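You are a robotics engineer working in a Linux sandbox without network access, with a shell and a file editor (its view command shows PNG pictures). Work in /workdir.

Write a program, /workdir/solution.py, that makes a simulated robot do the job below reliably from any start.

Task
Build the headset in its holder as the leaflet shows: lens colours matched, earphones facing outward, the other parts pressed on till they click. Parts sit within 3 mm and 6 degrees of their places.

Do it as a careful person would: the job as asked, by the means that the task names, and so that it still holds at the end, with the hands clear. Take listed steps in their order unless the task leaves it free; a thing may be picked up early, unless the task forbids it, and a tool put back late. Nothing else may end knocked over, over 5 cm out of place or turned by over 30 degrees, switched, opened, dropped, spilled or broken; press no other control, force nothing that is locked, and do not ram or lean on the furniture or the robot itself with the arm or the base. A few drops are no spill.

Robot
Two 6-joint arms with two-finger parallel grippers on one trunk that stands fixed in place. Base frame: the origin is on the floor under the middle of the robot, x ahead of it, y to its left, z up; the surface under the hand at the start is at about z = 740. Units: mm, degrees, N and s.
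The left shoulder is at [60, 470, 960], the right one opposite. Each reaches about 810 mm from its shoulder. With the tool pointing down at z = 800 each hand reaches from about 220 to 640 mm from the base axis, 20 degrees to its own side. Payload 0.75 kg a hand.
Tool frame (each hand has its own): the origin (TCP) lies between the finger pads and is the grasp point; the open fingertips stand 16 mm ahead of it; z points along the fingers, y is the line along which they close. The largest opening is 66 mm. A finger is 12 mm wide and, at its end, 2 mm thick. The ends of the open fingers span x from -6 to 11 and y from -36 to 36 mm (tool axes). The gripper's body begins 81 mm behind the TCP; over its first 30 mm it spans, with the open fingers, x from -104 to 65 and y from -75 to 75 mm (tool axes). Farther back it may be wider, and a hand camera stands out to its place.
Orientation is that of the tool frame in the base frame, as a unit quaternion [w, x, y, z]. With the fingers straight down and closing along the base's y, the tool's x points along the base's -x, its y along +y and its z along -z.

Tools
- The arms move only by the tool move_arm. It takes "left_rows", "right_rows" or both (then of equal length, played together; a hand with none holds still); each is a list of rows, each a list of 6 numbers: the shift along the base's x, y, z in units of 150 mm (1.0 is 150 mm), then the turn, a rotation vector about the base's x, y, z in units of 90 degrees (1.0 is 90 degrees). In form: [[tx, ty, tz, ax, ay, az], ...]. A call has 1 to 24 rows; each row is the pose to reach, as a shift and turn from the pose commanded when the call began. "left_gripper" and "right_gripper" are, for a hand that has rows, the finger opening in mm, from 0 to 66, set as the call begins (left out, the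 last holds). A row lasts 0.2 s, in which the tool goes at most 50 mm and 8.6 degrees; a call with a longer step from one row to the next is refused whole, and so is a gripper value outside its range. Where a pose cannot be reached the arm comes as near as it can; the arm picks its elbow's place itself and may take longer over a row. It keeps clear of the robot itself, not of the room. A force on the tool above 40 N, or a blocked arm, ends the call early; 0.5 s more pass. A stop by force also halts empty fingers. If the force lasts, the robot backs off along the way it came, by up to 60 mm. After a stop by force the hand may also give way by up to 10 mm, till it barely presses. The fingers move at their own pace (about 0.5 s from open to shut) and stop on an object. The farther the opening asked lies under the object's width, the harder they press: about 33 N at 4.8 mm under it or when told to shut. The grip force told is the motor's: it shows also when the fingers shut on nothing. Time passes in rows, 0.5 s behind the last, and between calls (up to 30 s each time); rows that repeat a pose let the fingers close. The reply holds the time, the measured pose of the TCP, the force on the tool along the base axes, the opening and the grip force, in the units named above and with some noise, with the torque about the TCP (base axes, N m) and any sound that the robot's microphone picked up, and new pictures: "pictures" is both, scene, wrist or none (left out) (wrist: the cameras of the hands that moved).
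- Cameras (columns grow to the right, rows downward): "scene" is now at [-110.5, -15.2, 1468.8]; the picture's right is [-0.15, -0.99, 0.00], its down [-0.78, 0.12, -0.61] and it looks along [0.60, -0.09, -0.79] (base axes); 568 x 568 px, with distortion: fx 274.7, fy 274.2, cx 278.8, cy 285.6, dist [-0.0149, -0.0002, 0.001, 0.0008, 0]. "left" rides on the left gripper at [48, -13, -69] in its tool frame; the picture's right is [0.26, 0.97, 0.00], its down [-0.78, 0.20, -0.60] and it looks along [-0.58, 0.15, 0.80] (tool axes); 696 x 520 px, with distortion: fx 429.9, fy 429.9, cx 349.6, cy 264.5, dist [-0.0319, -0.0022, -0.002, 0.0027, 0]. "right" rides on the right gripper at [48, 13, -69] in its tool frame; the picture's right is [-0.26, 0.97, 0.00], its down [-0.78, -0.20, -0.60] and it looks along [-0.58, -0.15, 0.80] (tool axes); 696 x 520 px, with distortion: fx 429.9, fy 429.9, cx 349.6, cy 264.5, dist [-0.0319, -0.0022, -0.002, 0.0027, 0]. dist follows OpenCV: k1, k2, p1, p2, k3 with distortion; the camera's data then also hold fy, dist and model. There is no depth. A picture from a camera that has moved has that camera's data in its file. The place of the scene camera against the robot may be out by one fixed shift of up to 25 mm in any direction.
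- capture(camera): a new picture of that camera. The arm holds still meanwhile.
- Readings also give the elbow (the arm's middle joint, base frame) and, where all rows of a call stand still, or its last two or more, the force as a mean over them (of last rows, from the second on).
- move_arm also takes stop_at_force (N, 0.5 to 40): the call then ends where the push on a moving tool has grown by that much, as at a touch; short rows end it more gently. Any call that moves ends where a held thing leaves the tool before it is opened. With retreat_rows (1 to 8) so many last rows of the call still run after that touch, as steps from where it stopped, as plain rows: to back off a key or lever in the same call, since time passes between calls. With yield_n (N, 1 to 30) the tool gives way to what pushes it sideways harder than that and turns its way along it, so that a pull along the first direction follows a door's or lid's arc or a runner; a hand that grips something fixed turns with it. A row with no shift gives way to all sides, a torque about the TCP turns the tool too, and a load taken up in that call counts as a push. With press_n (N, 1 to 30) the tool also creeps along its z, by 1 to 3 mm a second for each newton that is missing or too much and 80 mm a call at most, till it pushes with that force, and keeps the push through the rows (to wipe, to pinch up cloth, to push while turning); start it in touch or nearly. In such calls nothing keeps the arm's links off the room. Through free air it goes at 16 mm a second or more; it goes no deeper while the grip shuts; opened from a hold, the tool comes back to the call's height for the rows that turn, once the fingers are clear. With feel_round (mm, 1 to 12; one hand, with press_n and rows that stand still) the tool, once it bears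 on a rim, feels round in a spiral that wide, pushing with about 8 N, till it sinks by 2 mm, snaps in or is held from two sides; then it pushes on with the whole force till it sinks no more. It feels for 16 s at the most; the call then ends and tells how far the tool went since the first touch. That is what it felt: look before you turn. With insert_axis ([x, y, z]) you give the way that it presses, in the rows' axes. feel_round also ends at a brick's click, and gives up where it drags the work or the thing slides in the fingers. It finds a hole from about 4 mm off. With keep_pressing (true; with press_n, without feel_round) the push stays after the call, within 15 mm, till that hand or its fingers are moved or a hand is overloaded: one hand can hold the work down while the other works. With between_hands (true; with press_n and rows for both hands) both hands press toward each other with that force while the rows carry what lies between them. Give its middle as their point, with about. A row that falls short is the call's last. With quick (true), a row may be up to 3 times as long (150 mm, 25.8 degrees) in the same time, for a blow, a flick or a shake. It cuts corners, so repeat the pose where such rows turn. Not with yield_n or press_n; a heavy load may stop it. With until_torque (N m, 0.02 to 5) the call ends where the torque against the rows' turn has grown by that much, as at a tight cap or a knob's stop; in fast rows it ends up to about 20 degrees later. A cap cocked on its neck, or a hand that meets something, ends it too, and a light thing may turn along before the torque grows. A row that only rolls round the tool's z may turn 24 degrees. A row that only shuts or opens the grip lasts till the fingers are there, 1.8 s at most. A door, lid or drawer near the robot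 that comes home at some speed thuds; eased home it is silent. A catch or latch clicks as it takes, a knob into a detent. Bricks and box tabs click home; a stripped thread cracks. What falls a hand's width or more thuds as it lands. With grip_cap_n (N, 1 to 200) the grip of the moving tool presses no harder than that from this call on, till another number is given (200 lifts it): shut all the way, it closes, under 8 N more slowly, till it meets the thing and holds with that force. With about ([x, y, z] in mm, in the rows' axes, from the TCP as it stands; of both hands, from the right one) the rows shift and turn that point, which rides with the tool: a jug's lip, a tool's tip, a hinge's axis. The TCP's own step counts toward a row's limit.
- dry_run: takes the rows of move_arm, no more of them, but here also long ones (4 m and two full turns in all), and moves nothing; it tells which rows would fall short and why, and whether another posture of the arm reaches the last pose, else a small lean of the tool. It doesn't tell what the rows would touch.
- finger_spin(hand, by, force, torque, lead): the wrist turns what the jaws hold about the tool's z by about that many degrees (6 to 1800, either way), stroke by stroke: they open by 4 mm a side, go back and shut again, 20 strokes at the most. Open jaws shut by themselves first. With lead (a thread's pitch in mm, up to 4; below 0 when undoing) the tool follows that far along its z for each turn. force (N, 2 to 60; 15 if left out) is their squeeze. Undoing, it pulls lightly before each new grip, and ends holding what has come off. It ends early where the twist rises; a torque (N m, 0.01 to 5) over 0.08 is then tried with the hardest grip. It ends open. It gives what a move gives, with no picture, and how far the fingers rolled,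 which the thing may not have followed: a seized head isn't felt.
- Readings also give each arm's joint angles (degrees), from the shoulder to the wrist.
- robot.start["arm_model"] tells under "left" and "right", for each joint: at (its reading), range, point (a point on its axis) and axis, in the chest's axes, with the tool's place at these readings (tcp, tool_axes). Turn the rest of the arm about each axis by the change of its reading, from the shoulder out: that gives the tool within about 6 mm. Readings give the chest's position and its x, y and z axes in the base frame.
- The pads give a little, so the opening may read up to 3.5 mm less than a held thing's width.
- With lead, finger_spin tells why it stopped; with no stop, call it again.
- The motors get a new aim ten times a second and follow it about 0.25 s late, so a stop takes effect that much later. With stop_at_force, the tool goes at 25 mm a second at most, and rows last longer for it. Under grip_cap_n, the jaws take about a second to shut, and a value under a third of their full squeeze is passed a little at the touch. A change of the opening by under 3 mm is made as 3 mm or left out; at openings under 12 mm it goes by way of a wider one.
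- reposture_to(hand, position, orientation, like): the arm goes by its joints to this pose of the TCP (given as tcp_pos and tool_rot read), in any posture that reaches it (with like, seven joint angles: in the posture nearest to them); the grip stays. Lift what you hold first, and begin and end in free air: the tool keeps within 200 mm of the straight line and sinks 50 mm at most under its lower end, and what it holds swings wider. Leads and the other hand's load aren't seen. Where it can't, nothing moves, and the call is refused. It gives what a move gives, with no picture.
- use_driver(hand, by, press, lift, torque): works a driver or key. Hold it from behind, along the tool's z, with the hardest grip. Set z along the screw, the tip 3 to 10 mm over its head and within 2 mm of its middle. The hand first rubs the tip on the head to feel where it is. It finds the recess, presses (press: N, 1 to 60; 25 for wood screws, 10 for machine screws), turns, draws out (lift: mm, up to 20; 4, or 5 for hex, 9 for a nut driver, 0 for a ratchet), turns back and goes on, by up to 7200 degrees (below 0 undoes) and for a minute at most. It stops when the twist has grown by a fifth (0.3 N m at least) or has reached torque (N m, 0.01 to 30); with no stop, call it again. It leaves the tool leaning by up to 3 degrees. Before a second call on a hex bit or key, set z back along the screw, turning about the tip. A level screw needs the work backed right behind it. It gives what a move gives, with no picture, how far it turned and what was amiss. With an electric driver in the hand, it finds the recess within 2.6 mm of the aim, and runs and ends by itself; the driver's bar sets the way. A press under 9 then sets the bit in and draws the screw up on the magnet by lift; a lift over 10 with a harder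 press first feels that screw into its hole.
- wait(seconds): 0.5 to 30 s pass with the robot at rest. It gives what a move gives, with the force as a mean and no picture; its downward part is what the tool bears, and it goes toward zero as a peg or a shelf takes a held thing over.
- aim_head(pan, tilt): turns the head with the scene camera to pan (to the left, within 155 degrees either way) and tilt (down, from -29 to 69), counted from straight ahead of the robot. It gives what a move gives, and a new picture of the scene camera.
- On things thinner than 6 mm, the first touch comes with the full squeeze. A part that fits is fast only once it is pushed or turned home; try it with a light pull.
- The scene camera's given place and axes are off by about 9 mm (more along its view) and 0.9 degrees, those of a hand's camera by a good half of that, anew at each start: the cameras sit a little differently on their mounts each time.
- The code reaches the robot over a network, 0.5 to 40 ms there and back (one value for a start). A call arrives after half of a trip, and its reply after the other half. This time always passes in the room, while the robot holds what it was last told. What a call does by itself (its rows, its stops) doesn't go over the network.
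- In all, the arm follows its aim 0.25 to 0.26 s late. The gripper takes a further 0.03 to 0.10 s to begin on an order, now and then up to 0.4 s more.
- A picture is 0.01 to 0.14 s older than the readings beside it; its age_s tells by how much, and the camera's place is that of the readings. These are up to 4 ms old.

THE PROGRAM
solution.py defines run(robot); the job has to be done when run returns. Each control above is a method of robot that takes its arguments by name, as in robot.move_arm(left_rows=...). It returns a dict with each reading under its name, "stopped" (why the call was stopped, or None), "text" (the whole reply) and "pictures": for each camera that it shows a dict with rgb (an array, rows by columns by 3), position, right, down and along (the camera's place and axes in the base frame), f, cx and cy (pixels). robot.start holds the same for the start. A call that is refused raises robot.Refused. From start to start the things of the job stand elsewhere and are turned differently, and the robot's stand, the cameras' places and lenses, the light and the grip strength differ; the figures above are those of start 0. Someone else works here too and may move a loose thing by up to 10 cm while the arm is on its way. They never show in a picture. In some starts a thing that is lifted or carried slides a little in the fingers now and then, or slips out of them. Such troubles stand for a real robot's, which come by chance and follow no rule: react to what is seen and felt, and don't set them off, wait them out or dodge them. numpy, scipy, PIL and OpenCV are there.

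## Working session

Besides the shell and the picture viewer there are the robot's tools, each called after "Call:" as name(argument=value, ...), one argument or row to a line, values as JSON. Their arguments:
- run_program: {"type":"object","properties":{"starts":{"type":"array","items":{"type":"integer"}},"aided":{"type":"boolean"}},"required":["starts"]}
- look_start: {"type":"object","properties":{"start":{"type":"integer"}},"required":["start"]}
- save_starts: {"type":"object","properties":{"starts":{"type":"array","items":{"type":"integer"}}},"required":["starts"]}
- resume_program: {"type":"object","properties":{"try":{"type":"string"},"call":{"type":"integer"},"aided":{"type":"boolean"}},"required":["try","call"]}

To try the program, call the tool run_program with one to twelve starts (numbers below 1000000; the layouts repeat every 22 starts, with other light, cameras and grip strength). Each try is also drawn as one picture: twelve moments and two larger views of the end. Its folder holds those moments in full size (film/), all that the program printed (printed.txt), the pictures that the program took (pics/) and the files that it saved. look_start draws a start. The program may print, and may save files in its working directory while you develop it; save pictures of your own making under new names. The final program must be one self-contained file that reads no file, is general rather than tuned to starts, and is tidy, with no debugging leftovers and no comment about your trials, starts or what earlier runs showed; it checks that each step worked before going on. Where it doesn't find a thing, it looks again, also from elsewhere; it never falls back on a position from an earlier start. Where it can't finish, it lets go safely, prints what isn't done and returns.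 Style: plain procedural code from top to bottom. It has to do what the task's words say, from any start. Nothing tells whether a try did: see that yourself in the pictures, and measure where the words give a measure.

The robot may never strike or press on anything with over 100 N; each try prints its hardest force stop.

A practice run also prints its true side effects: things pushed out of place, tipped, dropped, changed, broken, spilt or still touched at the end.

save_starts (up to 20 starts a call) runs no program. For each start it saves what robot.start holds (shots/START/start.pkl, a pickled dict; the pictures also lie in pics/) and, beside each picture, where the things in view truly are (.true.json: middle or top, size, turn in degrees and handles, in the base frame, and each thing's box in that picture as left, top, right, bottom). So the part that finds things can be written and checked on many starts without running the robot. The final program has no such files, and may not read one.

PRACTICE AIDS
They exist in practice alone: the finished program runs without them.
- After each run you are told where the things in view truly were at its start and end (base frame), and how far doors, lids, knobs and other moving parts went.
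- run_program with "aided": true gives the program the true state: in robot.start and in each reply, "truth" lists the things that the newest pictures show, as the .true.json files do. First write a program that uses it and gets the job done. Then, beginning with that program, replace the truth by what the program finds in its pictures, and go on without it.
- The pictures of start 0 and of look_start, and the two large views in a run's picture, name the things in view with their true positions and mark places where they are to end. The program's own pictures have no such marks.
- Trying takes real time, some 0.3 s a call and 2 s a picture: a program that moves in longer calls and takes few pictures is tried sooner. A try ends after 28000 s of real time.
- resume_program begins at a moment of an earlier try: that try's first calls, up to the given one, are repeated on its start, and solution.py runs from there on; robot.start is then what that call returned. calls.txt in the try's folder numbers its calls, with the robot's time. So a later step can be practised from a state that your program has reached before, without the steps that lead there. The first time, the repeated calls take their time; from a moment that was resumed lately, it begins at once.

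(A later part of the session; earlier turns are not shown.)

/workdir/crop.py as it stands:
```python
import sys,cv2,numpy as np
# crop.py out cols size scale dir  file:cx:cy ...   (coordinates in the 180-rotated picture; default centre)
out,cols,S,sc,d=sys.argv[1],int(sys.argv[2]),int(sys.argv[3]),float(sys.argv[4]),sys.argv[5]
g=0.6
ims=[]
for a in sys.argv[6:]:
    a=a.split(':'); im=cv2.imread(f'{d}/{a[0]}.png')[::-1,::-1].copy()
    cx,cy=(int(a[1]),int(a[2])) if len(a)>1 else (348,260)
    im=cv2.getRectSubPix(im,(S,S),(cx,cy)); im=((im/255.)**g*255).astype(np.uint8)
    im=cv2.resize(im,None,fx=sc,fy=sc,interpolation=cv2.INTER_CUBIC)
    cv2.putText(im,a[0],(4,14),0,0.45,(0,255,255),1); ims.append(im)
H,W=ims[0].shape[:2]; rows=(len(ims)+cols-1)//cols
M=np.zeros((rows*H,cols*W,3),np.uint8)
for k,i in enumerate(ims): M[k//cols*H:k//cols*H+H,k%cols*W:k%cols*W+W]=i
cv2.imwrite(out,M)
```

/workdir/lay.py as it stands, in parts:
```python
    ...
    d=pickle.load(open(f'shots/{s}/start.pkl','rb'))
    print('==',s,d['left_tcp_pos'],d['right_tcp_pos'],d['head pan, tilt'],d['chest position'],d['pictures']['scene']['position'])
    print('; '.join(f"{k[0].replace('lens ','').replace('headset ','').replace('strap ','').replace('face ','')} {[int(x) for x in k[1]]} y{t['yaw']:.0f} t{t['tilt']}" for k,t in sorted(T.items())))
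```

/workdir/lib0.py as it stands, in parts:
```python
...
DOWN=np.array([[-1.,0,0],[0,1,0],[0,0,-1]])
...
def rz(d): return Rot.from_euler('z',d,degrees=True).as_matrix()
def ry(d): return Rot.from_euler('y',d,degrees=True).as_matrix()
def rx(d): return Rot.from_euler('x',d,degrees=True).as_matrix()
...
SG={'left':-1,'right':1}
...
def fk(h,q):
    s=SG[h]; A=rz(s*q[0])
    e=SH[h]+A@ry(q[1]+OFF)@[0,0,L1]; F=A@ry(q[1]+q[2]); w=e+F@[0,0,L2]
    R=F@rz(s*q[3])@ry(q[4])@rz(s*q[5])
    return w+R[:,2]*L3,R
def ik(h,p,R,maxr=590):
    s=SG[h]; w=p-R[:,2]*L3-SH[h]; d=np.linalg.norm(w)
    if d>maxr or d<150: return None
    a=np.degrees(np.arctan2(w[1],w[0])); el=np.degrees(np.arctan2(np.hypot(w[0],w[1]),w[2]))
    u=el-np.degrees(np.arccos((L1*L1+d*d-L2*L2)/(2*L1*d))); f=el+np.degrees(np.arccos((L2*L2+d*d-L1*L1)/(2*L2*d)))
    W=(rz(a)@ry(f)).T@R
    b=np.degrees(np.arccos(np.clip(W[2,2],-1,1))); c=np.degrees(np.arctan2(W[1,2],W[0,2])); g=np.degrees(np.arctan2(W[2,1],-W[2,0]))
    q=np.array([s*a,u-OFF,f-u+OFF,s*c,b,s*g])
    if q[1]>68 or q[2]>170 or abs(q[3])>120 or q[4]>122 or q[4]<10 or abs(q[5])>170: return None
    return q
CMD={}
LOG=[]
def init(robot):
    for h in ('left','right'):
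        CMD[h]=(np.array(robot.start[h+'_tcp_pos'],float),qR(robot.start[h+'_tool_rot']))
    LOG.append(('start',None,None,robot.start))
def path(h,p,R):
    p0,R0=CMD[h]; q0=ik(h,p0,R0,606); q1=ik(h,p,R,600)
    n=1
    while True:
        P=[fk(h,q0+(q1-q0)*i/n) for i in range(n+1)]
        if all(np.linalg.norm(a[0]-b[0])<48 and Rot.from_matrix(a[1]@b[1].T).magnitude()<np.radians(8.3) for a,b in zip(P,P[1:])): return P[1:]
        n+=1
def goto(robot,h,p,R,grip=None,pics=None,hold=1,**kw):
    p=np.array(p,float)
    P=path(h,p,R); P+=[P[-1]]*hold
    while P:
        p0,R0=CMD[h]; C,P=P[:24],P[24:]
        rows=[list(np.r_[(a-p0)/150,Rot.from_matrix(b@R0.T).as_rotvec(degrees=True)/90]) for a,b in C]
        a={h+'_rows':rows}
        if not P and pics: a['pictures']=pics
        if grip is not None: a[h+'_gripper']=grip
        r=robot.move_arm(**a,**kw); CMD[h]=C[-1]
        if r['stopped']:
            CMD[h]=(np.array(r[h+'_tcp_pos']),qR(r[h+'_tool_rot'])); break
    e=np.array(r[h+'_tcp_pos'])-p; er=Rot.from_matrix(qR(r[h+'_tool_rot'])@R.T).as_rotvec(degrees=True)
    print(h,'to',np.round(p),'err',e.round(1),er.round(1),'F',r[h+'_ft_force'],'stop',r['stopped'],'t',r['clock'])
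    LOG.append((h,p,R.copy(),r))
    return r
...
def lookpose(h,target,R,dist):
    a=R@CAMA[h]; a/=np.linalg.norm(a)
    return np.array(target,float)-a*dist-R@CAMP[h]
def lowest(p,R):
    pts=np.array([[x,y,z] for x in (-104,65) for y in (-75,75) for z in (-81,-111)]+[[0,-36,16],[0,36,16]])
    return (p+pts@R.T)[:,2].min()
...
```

View /workdir/v/a.png

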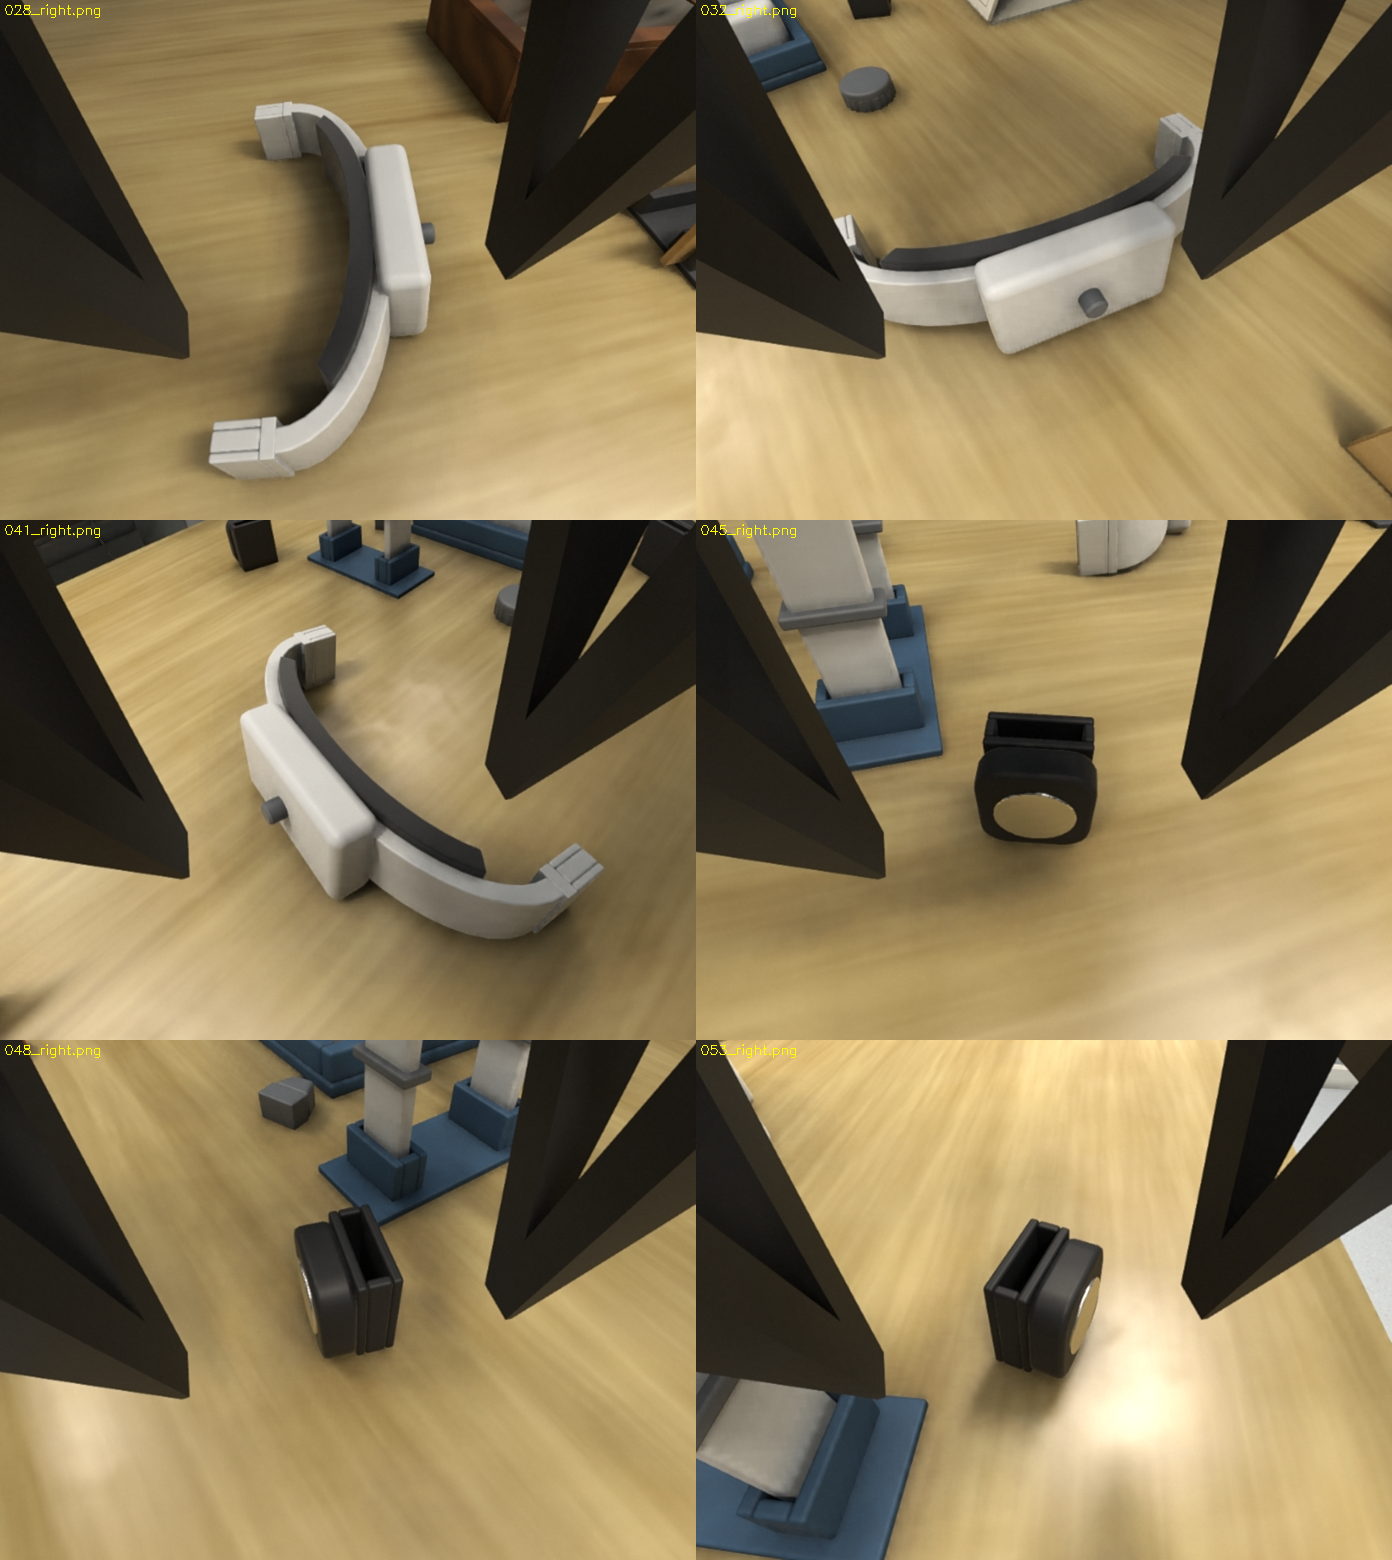

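View /workdir/v/b.png

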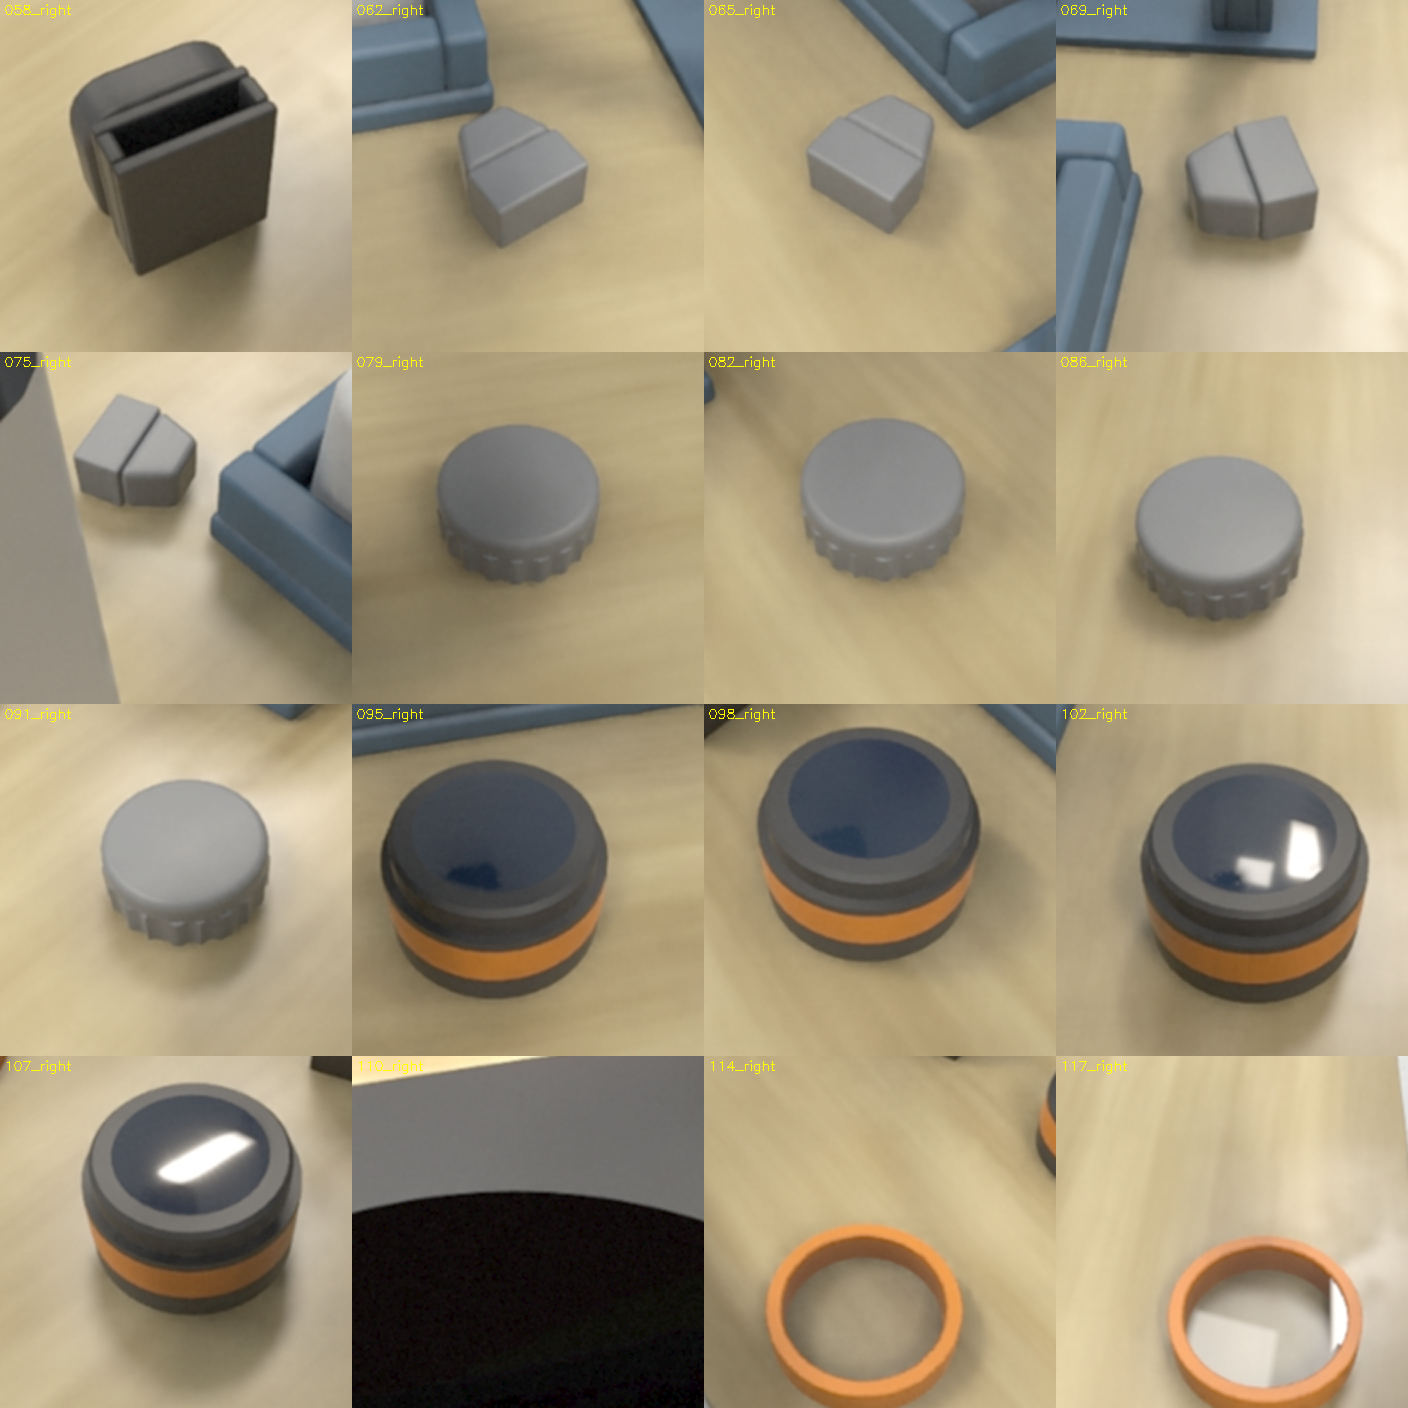

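```bash
cd /workdir
python3 - <<'E'
import cv2,numpy as np
ims=[cv2.imread(f'shots/{s}/pics/000_scene.png')[170:400,90:450] for s in range(2,26)]
M=np.vstack([np.hstack(ims[i*4:i*4+4]) for i in range(6)]); cv2.imwrite('v/a.png',M)
ims=[cv2.resize(cv2.imread(f'shots/{s}/pics/000_{h}.png')[::-1,::-1],None,fx=.5,fy=.5,interpolation=cv2.INTER_AREA) for s in range(26,36) for h in ('left','right')]
M=np.vstack([np.hstack(ims[i*4:i*4+4]) for i in range(5)]); cv2.imwrite('v/b.png',M)
import pickle
for s in range(8):
    d=pickle.load(open(f'shots/{s}/start.pkl','rb'))
    print([(p['f'],p['fy'],p['cx'],p['cy'],p['dist'].tolist(),p['rgb'].shape[:2]) for c,p in d['pictures'].items() if c!='right'], d['pictures']['right']['f'])
E
```

```text
[(274.7, 274.2, 278.8, 285.6, [-0.0149, -0.0002, 0.001, 0.0008, 0.0], (568, 568)), (429.9, 429.9, 349.6, 264.5, [-0.0319, -0.0022, -0.002, 0.0027, 0.0], (520, 696))] 429.9
[(305.7, 305.2, 278.8, 285.6, [-0.0149, -0.0002, 0.001, 0.0008, 0.0], (568, 568)), (429.9, 429.9, 349.6, 264.5, [-0.0319, -0.0022, -0.002, 0.0027, 0.0], (520, 696))] 429.9
[(236.1, 235.6, 278.8, 285.6, [-0.0149, -0.0002, 0.001, 0.0008, 0.0], (568, 568)), (429.9, 429.9, 349.6, 264.5, [-0.0319, -0.0022, -0.002, 0.0027, 0.0], (520, 696))] 429.9
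[(259.6, 259.1, 278.8, 285.6, [-0.0149, -0.0002, 0.001, 0.0008, 0.0], (568, 568)), (429.9, 429.9, 349.6, 264.5, [-0.0319, -0.0022, -0.002, 0.0027, 0.0], (520, 696))] 429.9
[(298.6, 298.1, 278.8, 285.6, [-0.0149, -0.0002, 0.001, 0.0008, 0.0], (568, 568)), (429.9, 429.9, 349.6, 264.5, [-0.0319, -0.0022, -0.002, 0.0027, 0.0], (520, 696))] 429.9
[(279.8, 279.3, 278.8, 285.6, [-0.0149, -0.0002, 0.001, 0.0008, 0.0], (568, 568)), (429.9, 429.9, 349.6, 264.5, [-0.0319, -0.0022, -0.002, 0.0027, 0.0], (520, 696))] 429.9
[(261.8, 261.3, 278.8, 285.6, [-0.0149, -0.0002, 0.001, 0.0008, 0.0], (568, 568)), (429.9, 429.9, 349.6, 264.5, [-0.0319, -0.0022, -0.002, 0.0027, 0.0], (520, 696))] 429.9
[(251.2, 250.8, 278.8, 285.6, [-0.0149, -0.0002, 0.001, 0.0008, 0.0], (568, 568)), (429.9, 429.9, 349.6, 264.5, [-0.0319, -0.0022, -0.002, 0.0027, 0.0], (520, 696))] 429.9
```

View /workdir/v/a.png

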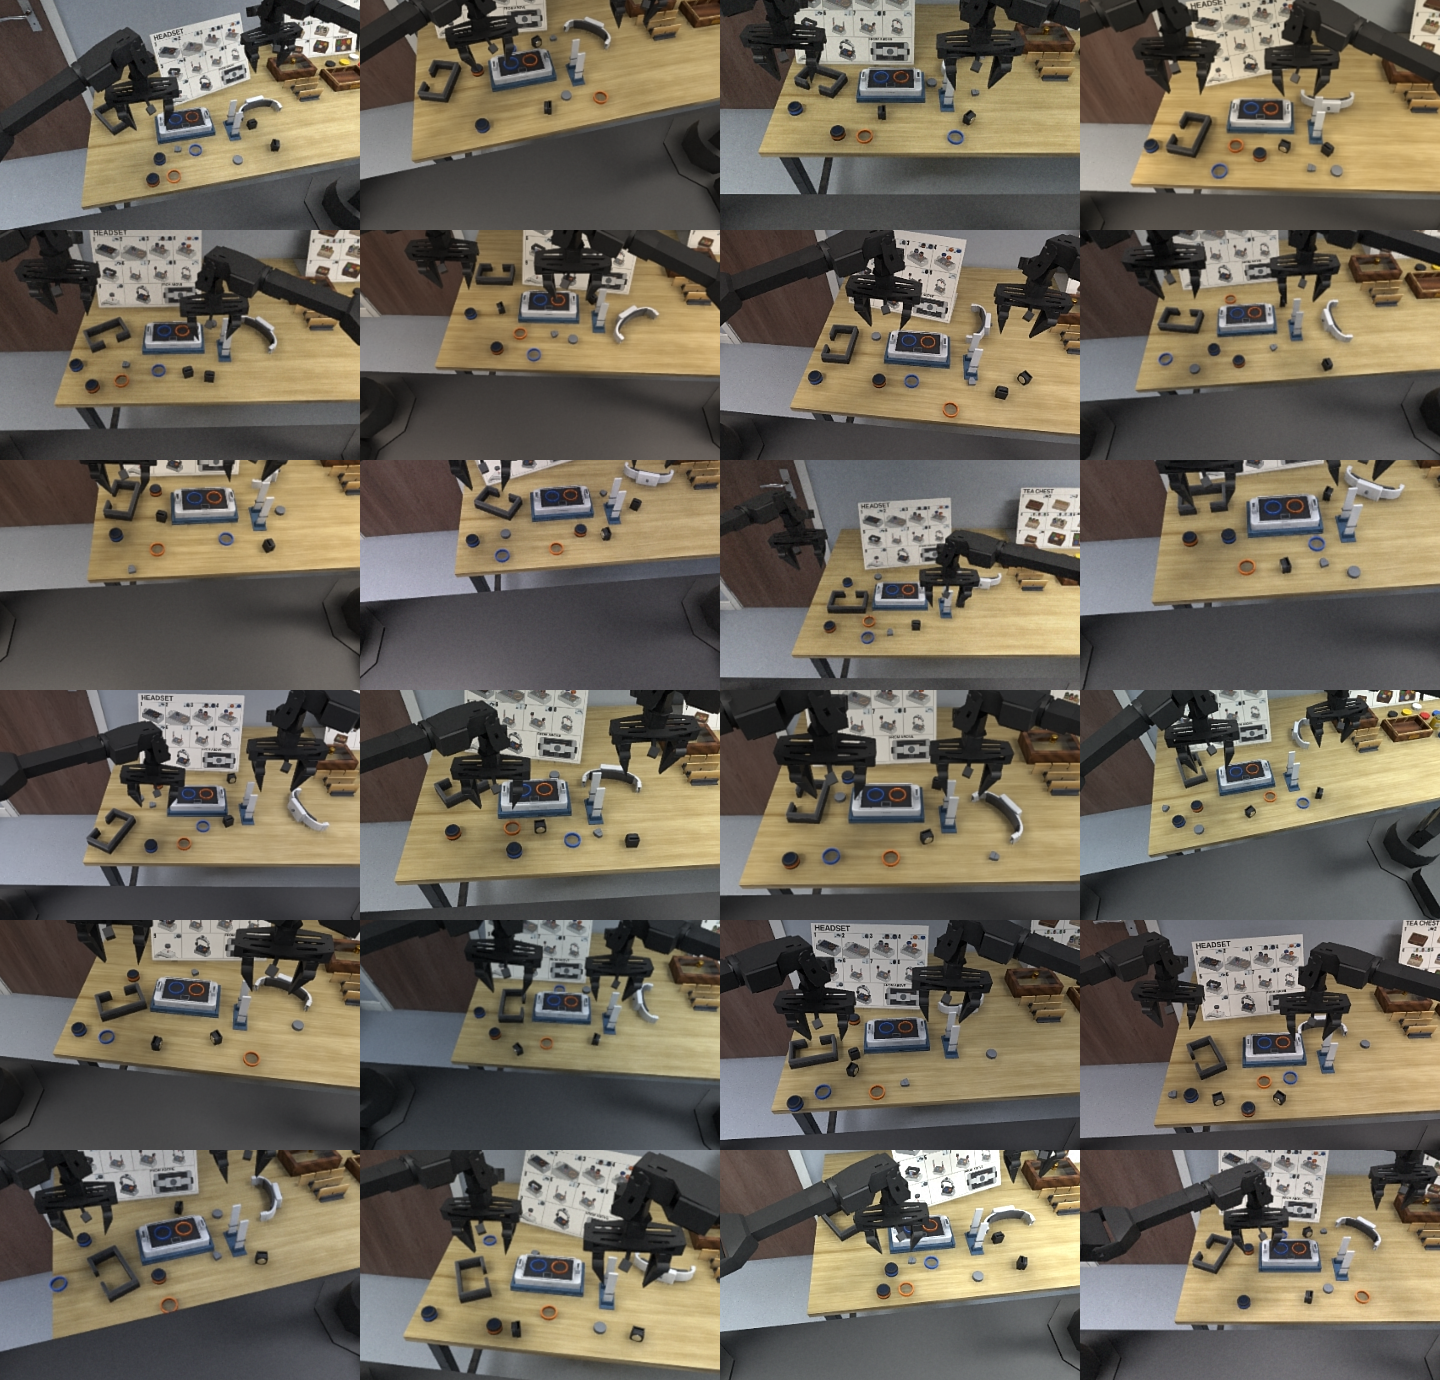

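View /workdir/v/b.png

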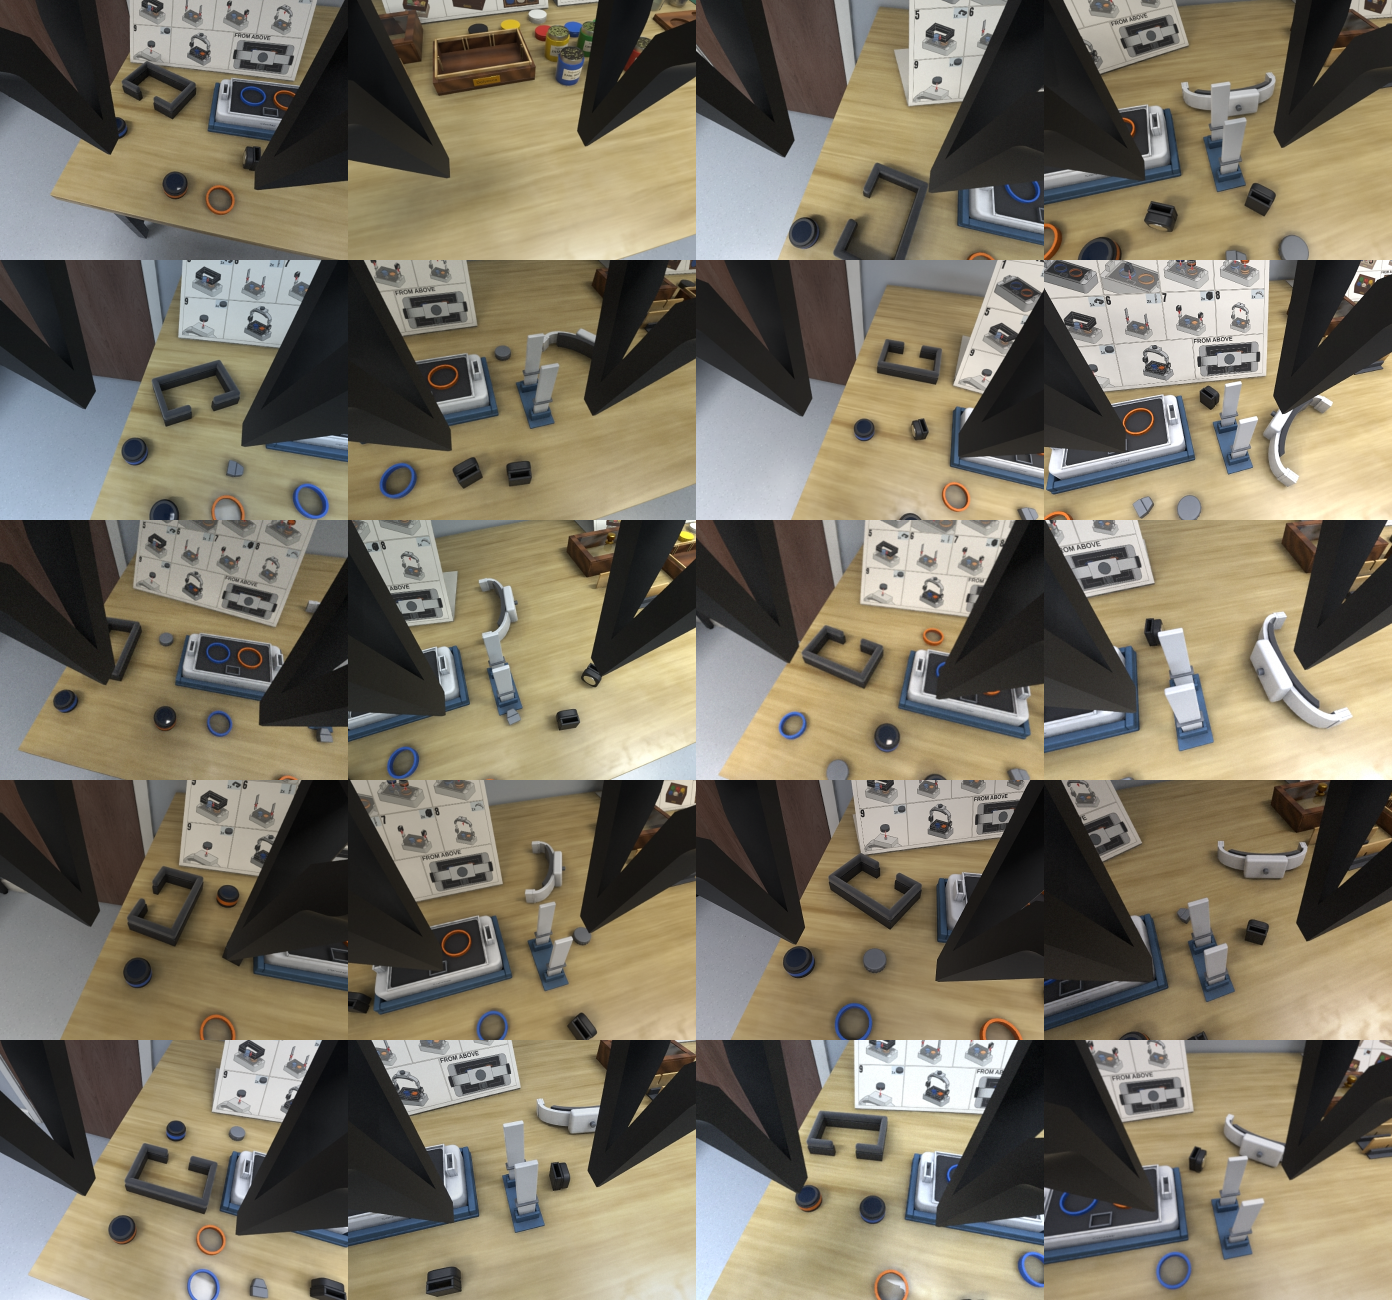

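```bash
cd /workdir; cat > core.py <<'E'
import cv2
import numpy as np
from scipy.spatial import ConvexHull
from scipy.spatial.transform import Rotation

# ---------------------------------------------------------------- poses


def pose(p=(0, 0, 0), rot=None):
    T = np.eye(4)
    T[:3, 3] = p
    if rot is not None:
        T[:3, :3] = rot
    return T


def turn(axis, degrees):
    """A pose that only turns about x, y or z."""
    i, j = {"x": (1, 2), "y": (2, 0), "z": (0, 1)}[axis]
    c, s = np.cos(np.radians(degrees)), np.sin(np.radians(degrees))
    T = np.eye(4)
    T[i, i], T[i, j], T[j, i], T[j, j] = c, -s, s, c
    return T


def inv(T):
    return pose(-T[:3, :3].T @ T[:3, 3], T[:3, :3].T)


def apply(T, points):
    return np.asarray(points, float) @ T[:3, :3].T + T[:3, 3]


def nudged(T, d):
    """T shifted by d[:3] (mm) and turned about its own origin by the rotation vector d[3:] (degrees)."""
    return pose(T[:3, 3] + d[:3], cv2.Rodrigues(np.radians(np.asarray(d[3:], float)))[0] @ T[:3, :3])


def between(A, B):
    """The nudge that takes pose A to pose B."""
    return np.r_[B[:3, 3] - A[:3, 3], Rotation.from_matrix(B[:3, :3] @ A[:3, :3].T).as_rotvec(degrees=True)]


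def norm(v):
    return np.linalg.norm(v, axis=-1)


# ---------------------------------------------------------------- solid models


def box(x0, x1, y0, y1, z0, z1):
    return np.array([(x, y, z) for x in (x0, x1) for y in (y0, y1) for z in (z0, z1)], float)


def slab(half_x, half_y, z0, z1, x=0.0, y=0.0):
    return box(x - half_x, x + half_x, y - half_y, y + half_y, z0, z1)


def drum(*levels, y=0.0, sides=32):
    """Points of a round solid, from (radius, z) levels."""
    a = np.arange(sides) * 2 * np.pi / sides
    return np.array([(r * np.cos(t), y + r * np.sin(t), z) for r, z in levels for t in a])


def rounded(half_x, half_y, radius, *levels):
    """Points of a slab with round corners, from (inset, z) levels."""
    return np.array([(sx * (half_x - radius + (radius - inset) * np.cos(t)), sy * (half_y - radius + (radius - inset) * np.sin(t)), z)
                     for inset, z in levels for sx in (-1, 1) for sy in (-1, 1) for t in np.radians([0, 22.5, 45, 67.5, 90])])


def hull(points):
    """Planes (outward normal, offset) and edges (two ends, two face normals) of a convex body."""
    h = ConvexHull(points)
    normal = h.equations[:, :3]
    edges = [(*points[np.delete(h.simplices[i], k)], normal[i], normal[j])
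             for i in range(len(normal)) for k, j in enumerate(h.neighbors[i]) if j > i and normal[i] @ normal[j] < 0.9999]
    _, first = np.unique(h.equations.round(3) + 0.0, axis=0, return_index=True)
    return h.equations[first], np.array(edges)


def shape(*solids):
    """A model made of (colour, points) or (colour, points, points of a hole through it) convex solids."""
    made, edges = [], []
    for colour, points, *hole in solids:
        planes, own = hull(points)
        edges.append(own)
        made.append({"colour": np.array(colour, float), "points": points, "planes": planes, "hole": None})
        if hole:
            planes, own = hull(hole[0])
            made[-1]["hole"] = planes - [0, 0, 0, 0.02]
            edges.append(own)
    return {"solids": made, "edges": np.concatenate(edges), "points": np.vstack([s["points"] for s in made])}


# ---------------------------------------------------------------- pictures


def prepare(picture):
    """A picture freed of distortion, in brightness and two colour-difference channels."""
    K = np.array([[picture["f"], 0, picture["cx"]], [0, picture["fy"], picture["cy"]], [0, 0, 1]])
    height, width = picture["rgb"].shape[:2]
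    maps = cv2.initUndistortRectifyMap(K, np.array(picture["dist"], float), None, K, (width, height), cv2.CV_32FC1)
    rgb = cv2.remap(picture["rgb"].astype(np.float32), *maps, cv2.INTER_LINEAR, borderMode=cv2.BORDER_REPLICATE)
    told = pose(picture["position"], Rotation.from_matrix(np.c_[picture["right"], picture["down"], picture["along"]]).as_matrix())
    return {"rgb": rgb, "ycc": cv2.GaussianBlur(rgb @ CHANNELS.T, (0, 0), 0.7), "f": K[[0, 1], [0, 1]], "c": K[:2, 2],
            "size": np.array([width, height]), "told": told}


CHANNELS = np.array([[0.33, 0.34, 0.33], [0.8, 0, -0.8], [-0.6, 1.2, -0.6]], np.float32)
WOOD = np.array([185.0, 155.0, 95.0])


def project(view, points):
    return points[..., :2] / np.maximum(points[..., 2:], 1e-3) * view["f"] + view["c"]


def rays(view, pixels):
    return np.concatenate([(pixels - view["c"]) / view["f"], np.ones(pixels.shape[:-1] + (1,))], -1)


def sample(image, pixels):
    flat = pixels.reshape(len(pixels), -1, 2).astype(np.float32)
    found = cv2.remap(image, flat, None, cv2.INTER_LINEAR, borderMode=cv2.BORDER_REPLICATE)
    return found.reshape(pixels.shape[:-1] + image.shape[2:])


def crossing(planes, origin, directions):
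    """Depths at which rays enter and leave a convex body, and the faces there."""
    along = directions @ planes[:, :3].T
    depth = -(planes[:, :3] @ origin + planes[:, 3]) / np.where(np.abs(along) < 1e-9, 1e-9, along)
    entering, leaving = np.where(along <= -1e-9, depth, -np.inf), np.where(along > -1e-9, depth, np.inf)
    return entering.max(1), leaving.min(1), entering.argmax(1), leaving.argmin(1)


def cast(view, scene, up, pixels):
    """Depth, index in the scene and expected colour at some pixels; the scene lists (model, pose in the camera)."""
    directions = rays(view, pixels)
    depth, owner, colour = np.full(len(pixels), 1e4), np.full(len(pixels), -1), np.tile(WOOD, (len(pixels), 1))
    for index, (model, T) in enumerate(scene):
        origin, own_up = inv(T)[:3, 3], up @ T[:3, :3]
        near = covered(view, apply(T, model["points"]), pixels, np.arange(len(pixels)))
        for solid in model["solids"] if len(near) else ():
            at = covered(view, apply(T, solid["points"]), pixels, near)
            if not len(at):
                continue
            d = directions[at] @ T[:3, :3]
            enter, leave, face, _ = crossing(solid["planes"], origin, d)
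            light = 0.72 + 0.28 * (solid["planes"][face, :3] @ own_up)
            if solid["hole"] is not None:
                hole_in, hole_out, _, face = crossing(solid["hole"], origin, d)
                hollow = (hole_in <= enter) & (enter < hole_out)
                enter = np.where(hollow, hole_out, enter)
                light = np.where(hollow, 0.55 - 0.2 * (solid["hole"][face, :3] @ own_up), light)
            hit = (enter < leave) & (enter > 1) & (enter < depth[at])
            depth[at[hit]], owner[at[hit]], colour[at[hit]] = enter[hit], index, light[hit, None] * solid["colour"]
    return depth, owner, colour


def covered(view, points, pixels, among):
    """Those of the pixels that lie in the box round the picture of some points."""
    if points[:, 2].max() < 1:
        return among[:0]
    if points[:, 2].min() < 1:
        return among
    corners, p = project(view, points), pixels[among]
    low, high = corners.min(0), corners.max(0)
    return among[(p[:, 0] >= low[0]) & (p[:, 0] <= high[0]) & (p[:, 1] >= low[1]) & (p[:, 1] <= high[1])]


def outline(view, scene, up, wanted, spacing=7.0):
    """Points on the visible edges of the wanted scene members, each with the colour steps expected across it."""
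    found = []
    for index in wanted:
        model, T = scene[index]
        a, b, n1, n2 = model["edges"].transpose(1, 0, 2)
        sight = a - inv(T)[:3, 3]
        shown = ((n1 * n2).sum(1) < 0.75) | ((n1 * sight).sum(1) * (n2 * sight).sum(1) < 0)
        a, b = a[shown], b[shown]
        distance = np.maximum(np.minimum(apply(T, a)[:, 2], apply(T, b)[:, 2]), 50)
        ends = np.cumsum(norm(b - a) * view["f"][0] / distance / spacing)
        marks = np.arange(0.5, ends[-1])
        edge = np.searchsorted(ends, marks)
        starts = np.r_[0, ends[:-1]]
        points = a[edge] + (b - a)[edge] * ((marks - starts[edge]) / (ends - starts)[edge])[:, None]
        seen = apply(T, points)
        pixels = project(view, seen)
        step = project(view, seen + ((b - a) / norm(b - a)[:, None])[edge] @ T[:3, :3].T * 0.1) - pixels
        good = (seen[:, 2] > 15) & (pixels > 8).all(1) & (pixels < view["size"] - 9).all(1) & (norm(step) * seen[:, 2] > 0.03 * view["f"][0])
        normal = step[:, ::-1] * [1, -1] / (norm(step)[:, None] + 1e-9)
        found.append(np.c_[np.full(len(points), index), points, pixels, normal, seen[:, 2]][good])
    found = np.vstack(found)
    found = found[cast(view, scene, up, found[:, 4:6])[0] > found[:, 8] - 0.7]
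    across = found[:, None, 4:6] + found[:, None, 6:8] * np.arange(-4.5, 5)[:, None]
    depth, owner, colour = cast(view, scene, up, across.reshape(-1, 2))
    steps = np.diff(colour.reshape(-1, 10, 3) @ CHANNELS.T, axis=1)
    hidden = ((owner.reshape(-1, 10) != found[:, :1]) & (depth.reshape(-1, 10) < found[:, 8:] - 3)).any(1)
    keep = (norm(steps[:, 4]) > 7) & (norm(steps[:, 4]) > 0.3 * norm(steps).max(1)) & ~hidden
    found, steps = found[keep], steps[keep]
    blur = np.exp(-0.5 * ((np.arange(9)[:, None] - np.arange(9)) / 1.15) ** 2) / 2.88
    return {"owner": found[:, 0].astype(int), "points": found[:, 1:4], "pixels": found[:, 4:6], "normal": found[:, 6:8],
            "steps": np.einsum("jk,nkc->njc", blur, steps) * PROFILE[:, None]}


PROFILE = np.exp(-0.5 * (np.arange(-4, 5) / 3.0) ** 2)


def edge_matches(view, edges, reach):
    """For each outline point the three best shifts along its normal (pixels), and how alike the picture is there."""
    tangent = edges["normal"][:, ::-1] * [1, -1]
    line = edges["pixels"][:, None] + edges["normal"][:, None] * np.arange(-reach - 5.5, reach + 6)[:, None]
    colour = sum(sample(view["ycc"], line + tangent[:, None] * k) for k in (-2, 0, 2)) / 3
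    windows = np.lib.stride_tricks.sliding_window_view(np.diff(colour, axis=1), 9, axis=1) * PROFILE
    expected = np.sqrt((edges["steps"] ** 2).sum((1, 2)))[:, None]
    response = np.einsum("nsck,nkc->ns", windows, edges["steps"]) / expected
    alike = response / np.sqrt((windows ** 2).sum((2, 3)) + (0.2 * expected) ** 2 + 2)
    left, middle, right = response[:, :-2], response[:, 1:-1], response[:, 2:]
    peak = np.where((middle > left) & (middle >= right), np.maximum(alike[:, 1:-1], 0), 0)
    shift = np.arange(-reach, reach + 1) + np.clip(0.5 * (right - left) / np.maximum(2 * middle - left - right, 1e-6), -1, 1)
    best = np.argsort(-peak, axis=1)[:, :3]
    return np.take_along_axis(shift, best, 1), np.take_along_axis(peak, best, 1)


def pull(shifts, alike, predicted, spread):
    """The shift that each point asks for, given the predicted one, and the trust in it."""
    weight = alike ** 3 * np.exp(-0.5 * ((shifts - predicted[:, None]) / spread) ** 2)
    total = weight.sum(1)
    return (weight * shifts).sum(1) / (total + 1e-9), total / (total + 0.12)


def pixel_slopes(view, T, points, normal):
    """Change of each point's place along its normal (pixels) with a nudge of its model's pose in the camera."""
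    seen = apply(T, points)
    g = normal * view["f"] / seen[:, 2:]
    g = np.c_[g, -(g * seen[:, :2]).sum(1) / seen[:, 2]]
    return np.c_[g, np.radians(np.cross(seen - T[:3, 3], g))]


def best_shift(view, edges, reach, stride=2):
    """The shift of a whole outline (pixels) at which the picture is most like it, and how alike."""
    if stride not in view:
        smooth = cv2.GaussianBlur(view["ycc"], (0, 0), 0.8 * stride)[::stride, ::stride]
        slope = np.concatenate([np.gradient(smooth, axis=1), np.gradient(smooth, axis=0)], 2)
        view[stride] = slope / np.sqrt((slope ** 2).sum(2, keepdims=True) + 6.0 ** 2)
    n = int(reach / stride)
    step = edges["steps"][:, 2:7].sum(1)
    step /= np.sqrt((step ** 2).sum(1, keepdims=True) + 12.0 ** 2)
    wanted = np.c_[step * edges["normal"][:, :1], step * edges["normal"][:, 1:]].astype(np.float32)
    corner = np.round(edges["pixels"] / stride).astype(int)
    low, high = corner.min(0), corner.max(0) + 1
    field = np.pad(view[stride], ((n, n + 1), (n, n + 1), (0, 0)))[low[1]:high[1] + 2 * n, low[0]:high[0] + 2 * n]
    score = sum(field[y:y + 2 * n + 1, x:x + 2 * n + 1] @ w for (x, y), w in zip(corner - low, wanted)) / norm(wanted).sum()
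    y, x = np.unravel_index(score.argmax(), score.shape)
    return np.array([x - n, y - n], float) * stride, score[y, x]
E
cat > dev.py <<'E'
from core import *
import json,pickle
def load(path):
    d=json.load(open(path+'.json')); d['rgb']=cv2.imread(path+'.png')[:,:,::-1].copy()
    return prepare(d)
def draw(view,edges=None,sc=1,trust=None,crop=None,g=0.7):
    im=(255*(np.clip(view['rgb'],0,255)/255)**g)[:,:,::-1].astype(np.uint8)
    im=cv2.resize(im,None,fx=sc,fy=sc,interpolation=cv2.INTER_CUBIC)
    if edges is not None:
        for i,(p,n) in enumerate(zip(edges['pixels'],edges['normal'])):
            t=n[::-1]*[1,-1]*1.3; a=((p-t+.5)*sc-.5)*16; b=((p+t+.5)*sc-.5)*16
            col=(0,255,0) if trust is None or trust[i]>0.5 else (255,0,255)
            cv2.line(im,tuple(a.astype(int)),tuple(b.astype(int)),col,1,cv2.LINE_AA,4)
    if crop is not None:
        c,S=crop; im=cv2.getRectSubPix(im,(int(S*sc),int(S*sc)),tuple(float(v) for v in np.array(c)*sc))
    return im[::-1,::-1].copy()
def render(view,scene,up,st=2):
    X,Y=np.meshgrid(np.arange(0,view['size'][0],st),np.arange(0,view['size'][1],st))
    c=cast(view,scene,up,np.c_[X.ravel(),Y.ravel()].astype(float))[2].reshape(*X.shape,3)
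    return c[::-1,::-1,::-1].astype(np.uint8).copy()
def tile(ims,cols,out):
    H=max(i.shape[0] for i in ims);W=max(i.shape[1] for i in ims); rows=(len(ims)+cols-1)//cols
    M=np.zeros((rows*H,cols*W,3),np.uint8)
    for k,i in enumerate(ims): M[k//cols*H:k//cols*H+i.shape[0],k%cols*W:k%cols*W+i.shape[1]]=i
    cv2.imwrite(out,M)
def onplane(view,C,px,z,rot=True):
    px=np.array(px,float)
    if rot: px=view['size']-1-px
    d=rays(view,px)@C[:3,:3].T
    return C[:3,3]+d*((z-C[2,3])/d[...,2:])
np.set_printoptions(precision=2,suppress=True,linewidth=170)
E
python3 - <<'E'
from dev import *
from scipy.optimize import least_squares
# hand-picked points (rotated picture coordinates, raw) of the body in several views
def und(path,px):
    d=json.load(open(path+'.json')); K=np.array([[d['f'],0,d['cx']],[0,d['fy'],d['cy']],[0,0,1]])
    p=np.array([695,519.])-np.array(px,float)
    return cv2.undistortPoints(p.reshape(-1,1,2),K,np.array(d['dist'],float),P=K).reshape(-1,2)
obs={'002':{'rimFL':(177,201),'rimFR':(422,163),'rimNR':(478,303),'rimNL':(202,364),'blue':(267,256),'orange':(376,235),'nsFL':(312,293),'nsFR':(358,285),'nsNR':(367,316),'nsNL':(319,326),'hNL':(158,415),'hNR':(507,326),'skRFo':(467,189),'skRNo':(487,231)},
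'005':{'rimFL':(158,130),'rimNL':(184,437),'blue':(319,221),'nsFL':(408,287),'nsFR':(497,271),'nsNR':(519,328),'nsNL':(427,351)},
'007':{'rimFR':(256,95),'rimNR':(318,378),'skRFo':(329,152),'skRNo':(352,254),'skRFi':(299,155),'skRNi':(321,258),'hNR':(405,393),'hFR':(326,106),'nsFR':(69,351),'nsNR':(74,424)},
'011':{'rimFL':(361,63),'rimFR':(450,223),'rimNR':(262,266),'rimNL':(237,87),'blue':(316,110),'orange':(342,181),'skRFo':(400,244),'skRNo':(336,260),'hNR':(258,351),'hFR':(486,291)},
'012':{'rimFL':(435,128),'rimFR':(655,506),'rimNL':(218,170),'blue':(365,222),'orange':(428,394),'nsFL':(303,281),'nsFR':(319,352),'nsNR':(258,368),'nsNL':(247,294)},
'014':{'rimFL':(108,506),'rimFR':(278,203),'rimNR':(451,230),'blue':(283,417),'orange':(331,281),'skRFo':(339,175),'skRNo':(395,183),'skRFi':(335,184),'skRNi':(394,192)},
'015':{'rimFR':(221,288),'rimNR':(450,203),'orange':(393,341),'skRFo':(288,203),'skRNo':(362,181),'skRFi':(293,219),'skRNi':(372,195),'nsFR':(498,353),'nsNR':(549,329),'nsNL':(608,397),'nsFL':(556,429)}}
names=sorted({k for o in obs.values() for k in o}); V={k:load(f'runs/005_start0/pics/{k}_right') for k in obs}
P={k:dict(zip(o,und(f'runs/005_start0/pics/{k}_right',list(o.values())))) for k,o in obs.items()}
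X0=np.array([np.mean([onplane(V[k],V[k]['told'],P[k][n],795,False) for k in obs if n in obs[k]],0) for n in names])
def res(x):
    X=x[:len(names)*3].reshape(-1,3); D=x[len(names)*3:].reshape(-1,6); r=[]
    for k,d in zip(obs,D):
        C=nudged(V[k]['told'],d)
        for n,p in P[k].items(): r+=list(project(V[k],apply(inv(C),X[names.index(n)]))-p)
        r+=list(d/[8,8,8,4,4,4])
    g=lambda n:X[names.index(n)]
    m=(g('rimFL')+g('rimFR')+g('rimNL')+g('rimNR'))/4
    r+=[10*(m[0]-447),10*(m[1]+115),5*(g('rimFL')[2]-g('rimFR')[2]),5*(g('rimFL')[2]+g('rimFR')[2]-g('rimNL')[2]-g('rimNR')[2]),5*(g('rimFL')[0]-g('rimFR')[0]),10*(g('skRFo')[2]-806)]
    return np.array(r)
s=least_squares(res,np.r_[X0.ravel(),np.zeros(6*len(obs))],loss='soft_l1')
print(np.sqrt(np.mean(s.fun**2)))
for n,x in zip(names,s.x[:len(names)*3].reshape(-1,3)): print(n,x-[447,-115,740])
print(s.x[len(names)*3:].reshape(-1,6))
E
```

```text
1.2501518613790146
blue [ 2.34 34.21 52.57]
hFR [  63.22 -111.     21.78]
hNL [-75.99  91.21  92.86]
hNR [ -63.27 -111.87   22.84]
nsFL [-25.99  13.84  54.25]
nsFR [-26.52 -13.18  53.81]
nsNL [-45.56  13.98  55.1 ]
nsNR [-46.02 -13.01  54.39]
orange [  2.76 -33.73  50.79]
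rimFL [50.34 79.81 52.02]
rimFR [ 50.33 -79.73  52.01]
rimNL [-50.27  80.11  52.01]
rimNR [-50.4  -80.18  52.03]
skRFi [ 16.56 -87.83  65.94]
skRFo [ 15.85 -96.88  66.  ]
skRNi [-16.84 -87.36  65.06]
skRNo [-16.31 -96.65  65.06]
[[ -6.22   2.8   -1.42  -2.42  -1.15  -0.33]
 [  0.88  -2.96  -3.66   0.3    1.27   0.17]
 [ -1.69  -5.73  -3.68  -1.08   0.33   0.72]
 [  4.63 -13.34  -3.76  -1.12   1.29   0.41]
 [  1.46  -2.71  -1.06  -2.1    0.52  -0.42]
 [ -7.23   2.    -6.09  -1.76  -3.51   0.14]
 [  3.37  -1.98  -2.38  -0.51  -1.13  -0.14]]
```

```bash
cd /workdir; python3 - <<'E'
s=open('lib0.py').read()
s=s.replace("        if r['stopped']:","        if r['stopped'] or 'short by' in r['text']:")
s=s.replace("def path(h,p,R):\n    p0,R0=CMD[h]; q0=ik(h,p0,R0,606)","def path(h,p,R):\n    p0,R0=CMD[h]; q0=ik(h,p0,R0,605.9)")
s=s.replace("abs(q[3])>120 or q[4]>122 or q[4]<10 or abs(q[5])>170","(maxr<=590 and (abs(q[3])>120 or q[4]>122 or q[4]<10 or abs(q[5])>170))")
open('lib0.py','w').write(s)
E
cat lib0.py > solution.py; cat >> solution.py <<'E'
def run(robot):
    init(robot)
    rng=np.random.default_rng(1)
    B=np.array([497,35,790.])
    goto(robot,'right',[330,-330,1000],DOWN)
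    goto(robot,'left',[330,250,1000],DOWN)
    for h,p,yaw in (('right',[330,-420,850],0),('left',[300,250,900],-70)):
        R=rz(yaw)@ry(25)@DOWN
        for g in (66,45,25,0):
            goto(robot,h,p,R,grip=g,pics='wrist',hold=5)
        goto(robot,h,[p[0],p[1],1000],DOWN,grip=66)
    # each hand seen by the other
    goto(robot,'left',[330,130,1000],rz(-90)@ry(-50)@DOWN)
    for yaw in (0,90,-90):
        goto(robot,'right',[330,-150,960],rz(yaw)@DOWN)
        goto(robot,'left',[330,130,1000],rz(-90)@ry(-50)@DOWN,pics='wrist')
    goto(robot,'right',[300,-330,1000],DOWN)
    for h in ('left','right'):
        k=0
        while k<26:
            R=rz(rng.uniform(-180,180))@ry(rng.uniform(-50,60))@rx(rng.uniform(-15,15))@DOWN
            p=lookpose(h,B+rng.normal(0,15,3),R,rng.uniform(220,320))
            q=ik(h,p,R)
            if q is None or lowest(p,R)<905 or p[0]>540 or p[2]>1080: continue
            if min(lowest(*x) for x in path(h,p,R))<900 or max(x[0][0] for x in path(h,p,R))>560: continue
            k+=1
            goto(robot,h,p,R,pics='wrist',hold=2)
            if k%3==0:
                for dz in (0,1):
                    qq=q+rng.choice([-1,1],6)*[2,2,2,4,4,6]
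                    pp,RR=fk(h,qq)
                    if ik(h,pp,RR) is None: continue
                    goto(robot,h,pp,RR,hold=2)
                    goto(robot,h,p,R,pics='wrist',hold=2)
        goto(robot,h,[300,-330*SG[h],1000],DOWN)
    for l in LOG: 
        for pic in l[3].get('pictures',{}).values(): pass
    pickle.dump(LOG,open('log.pkl','wb'))
E
```

```text
(no output)
```

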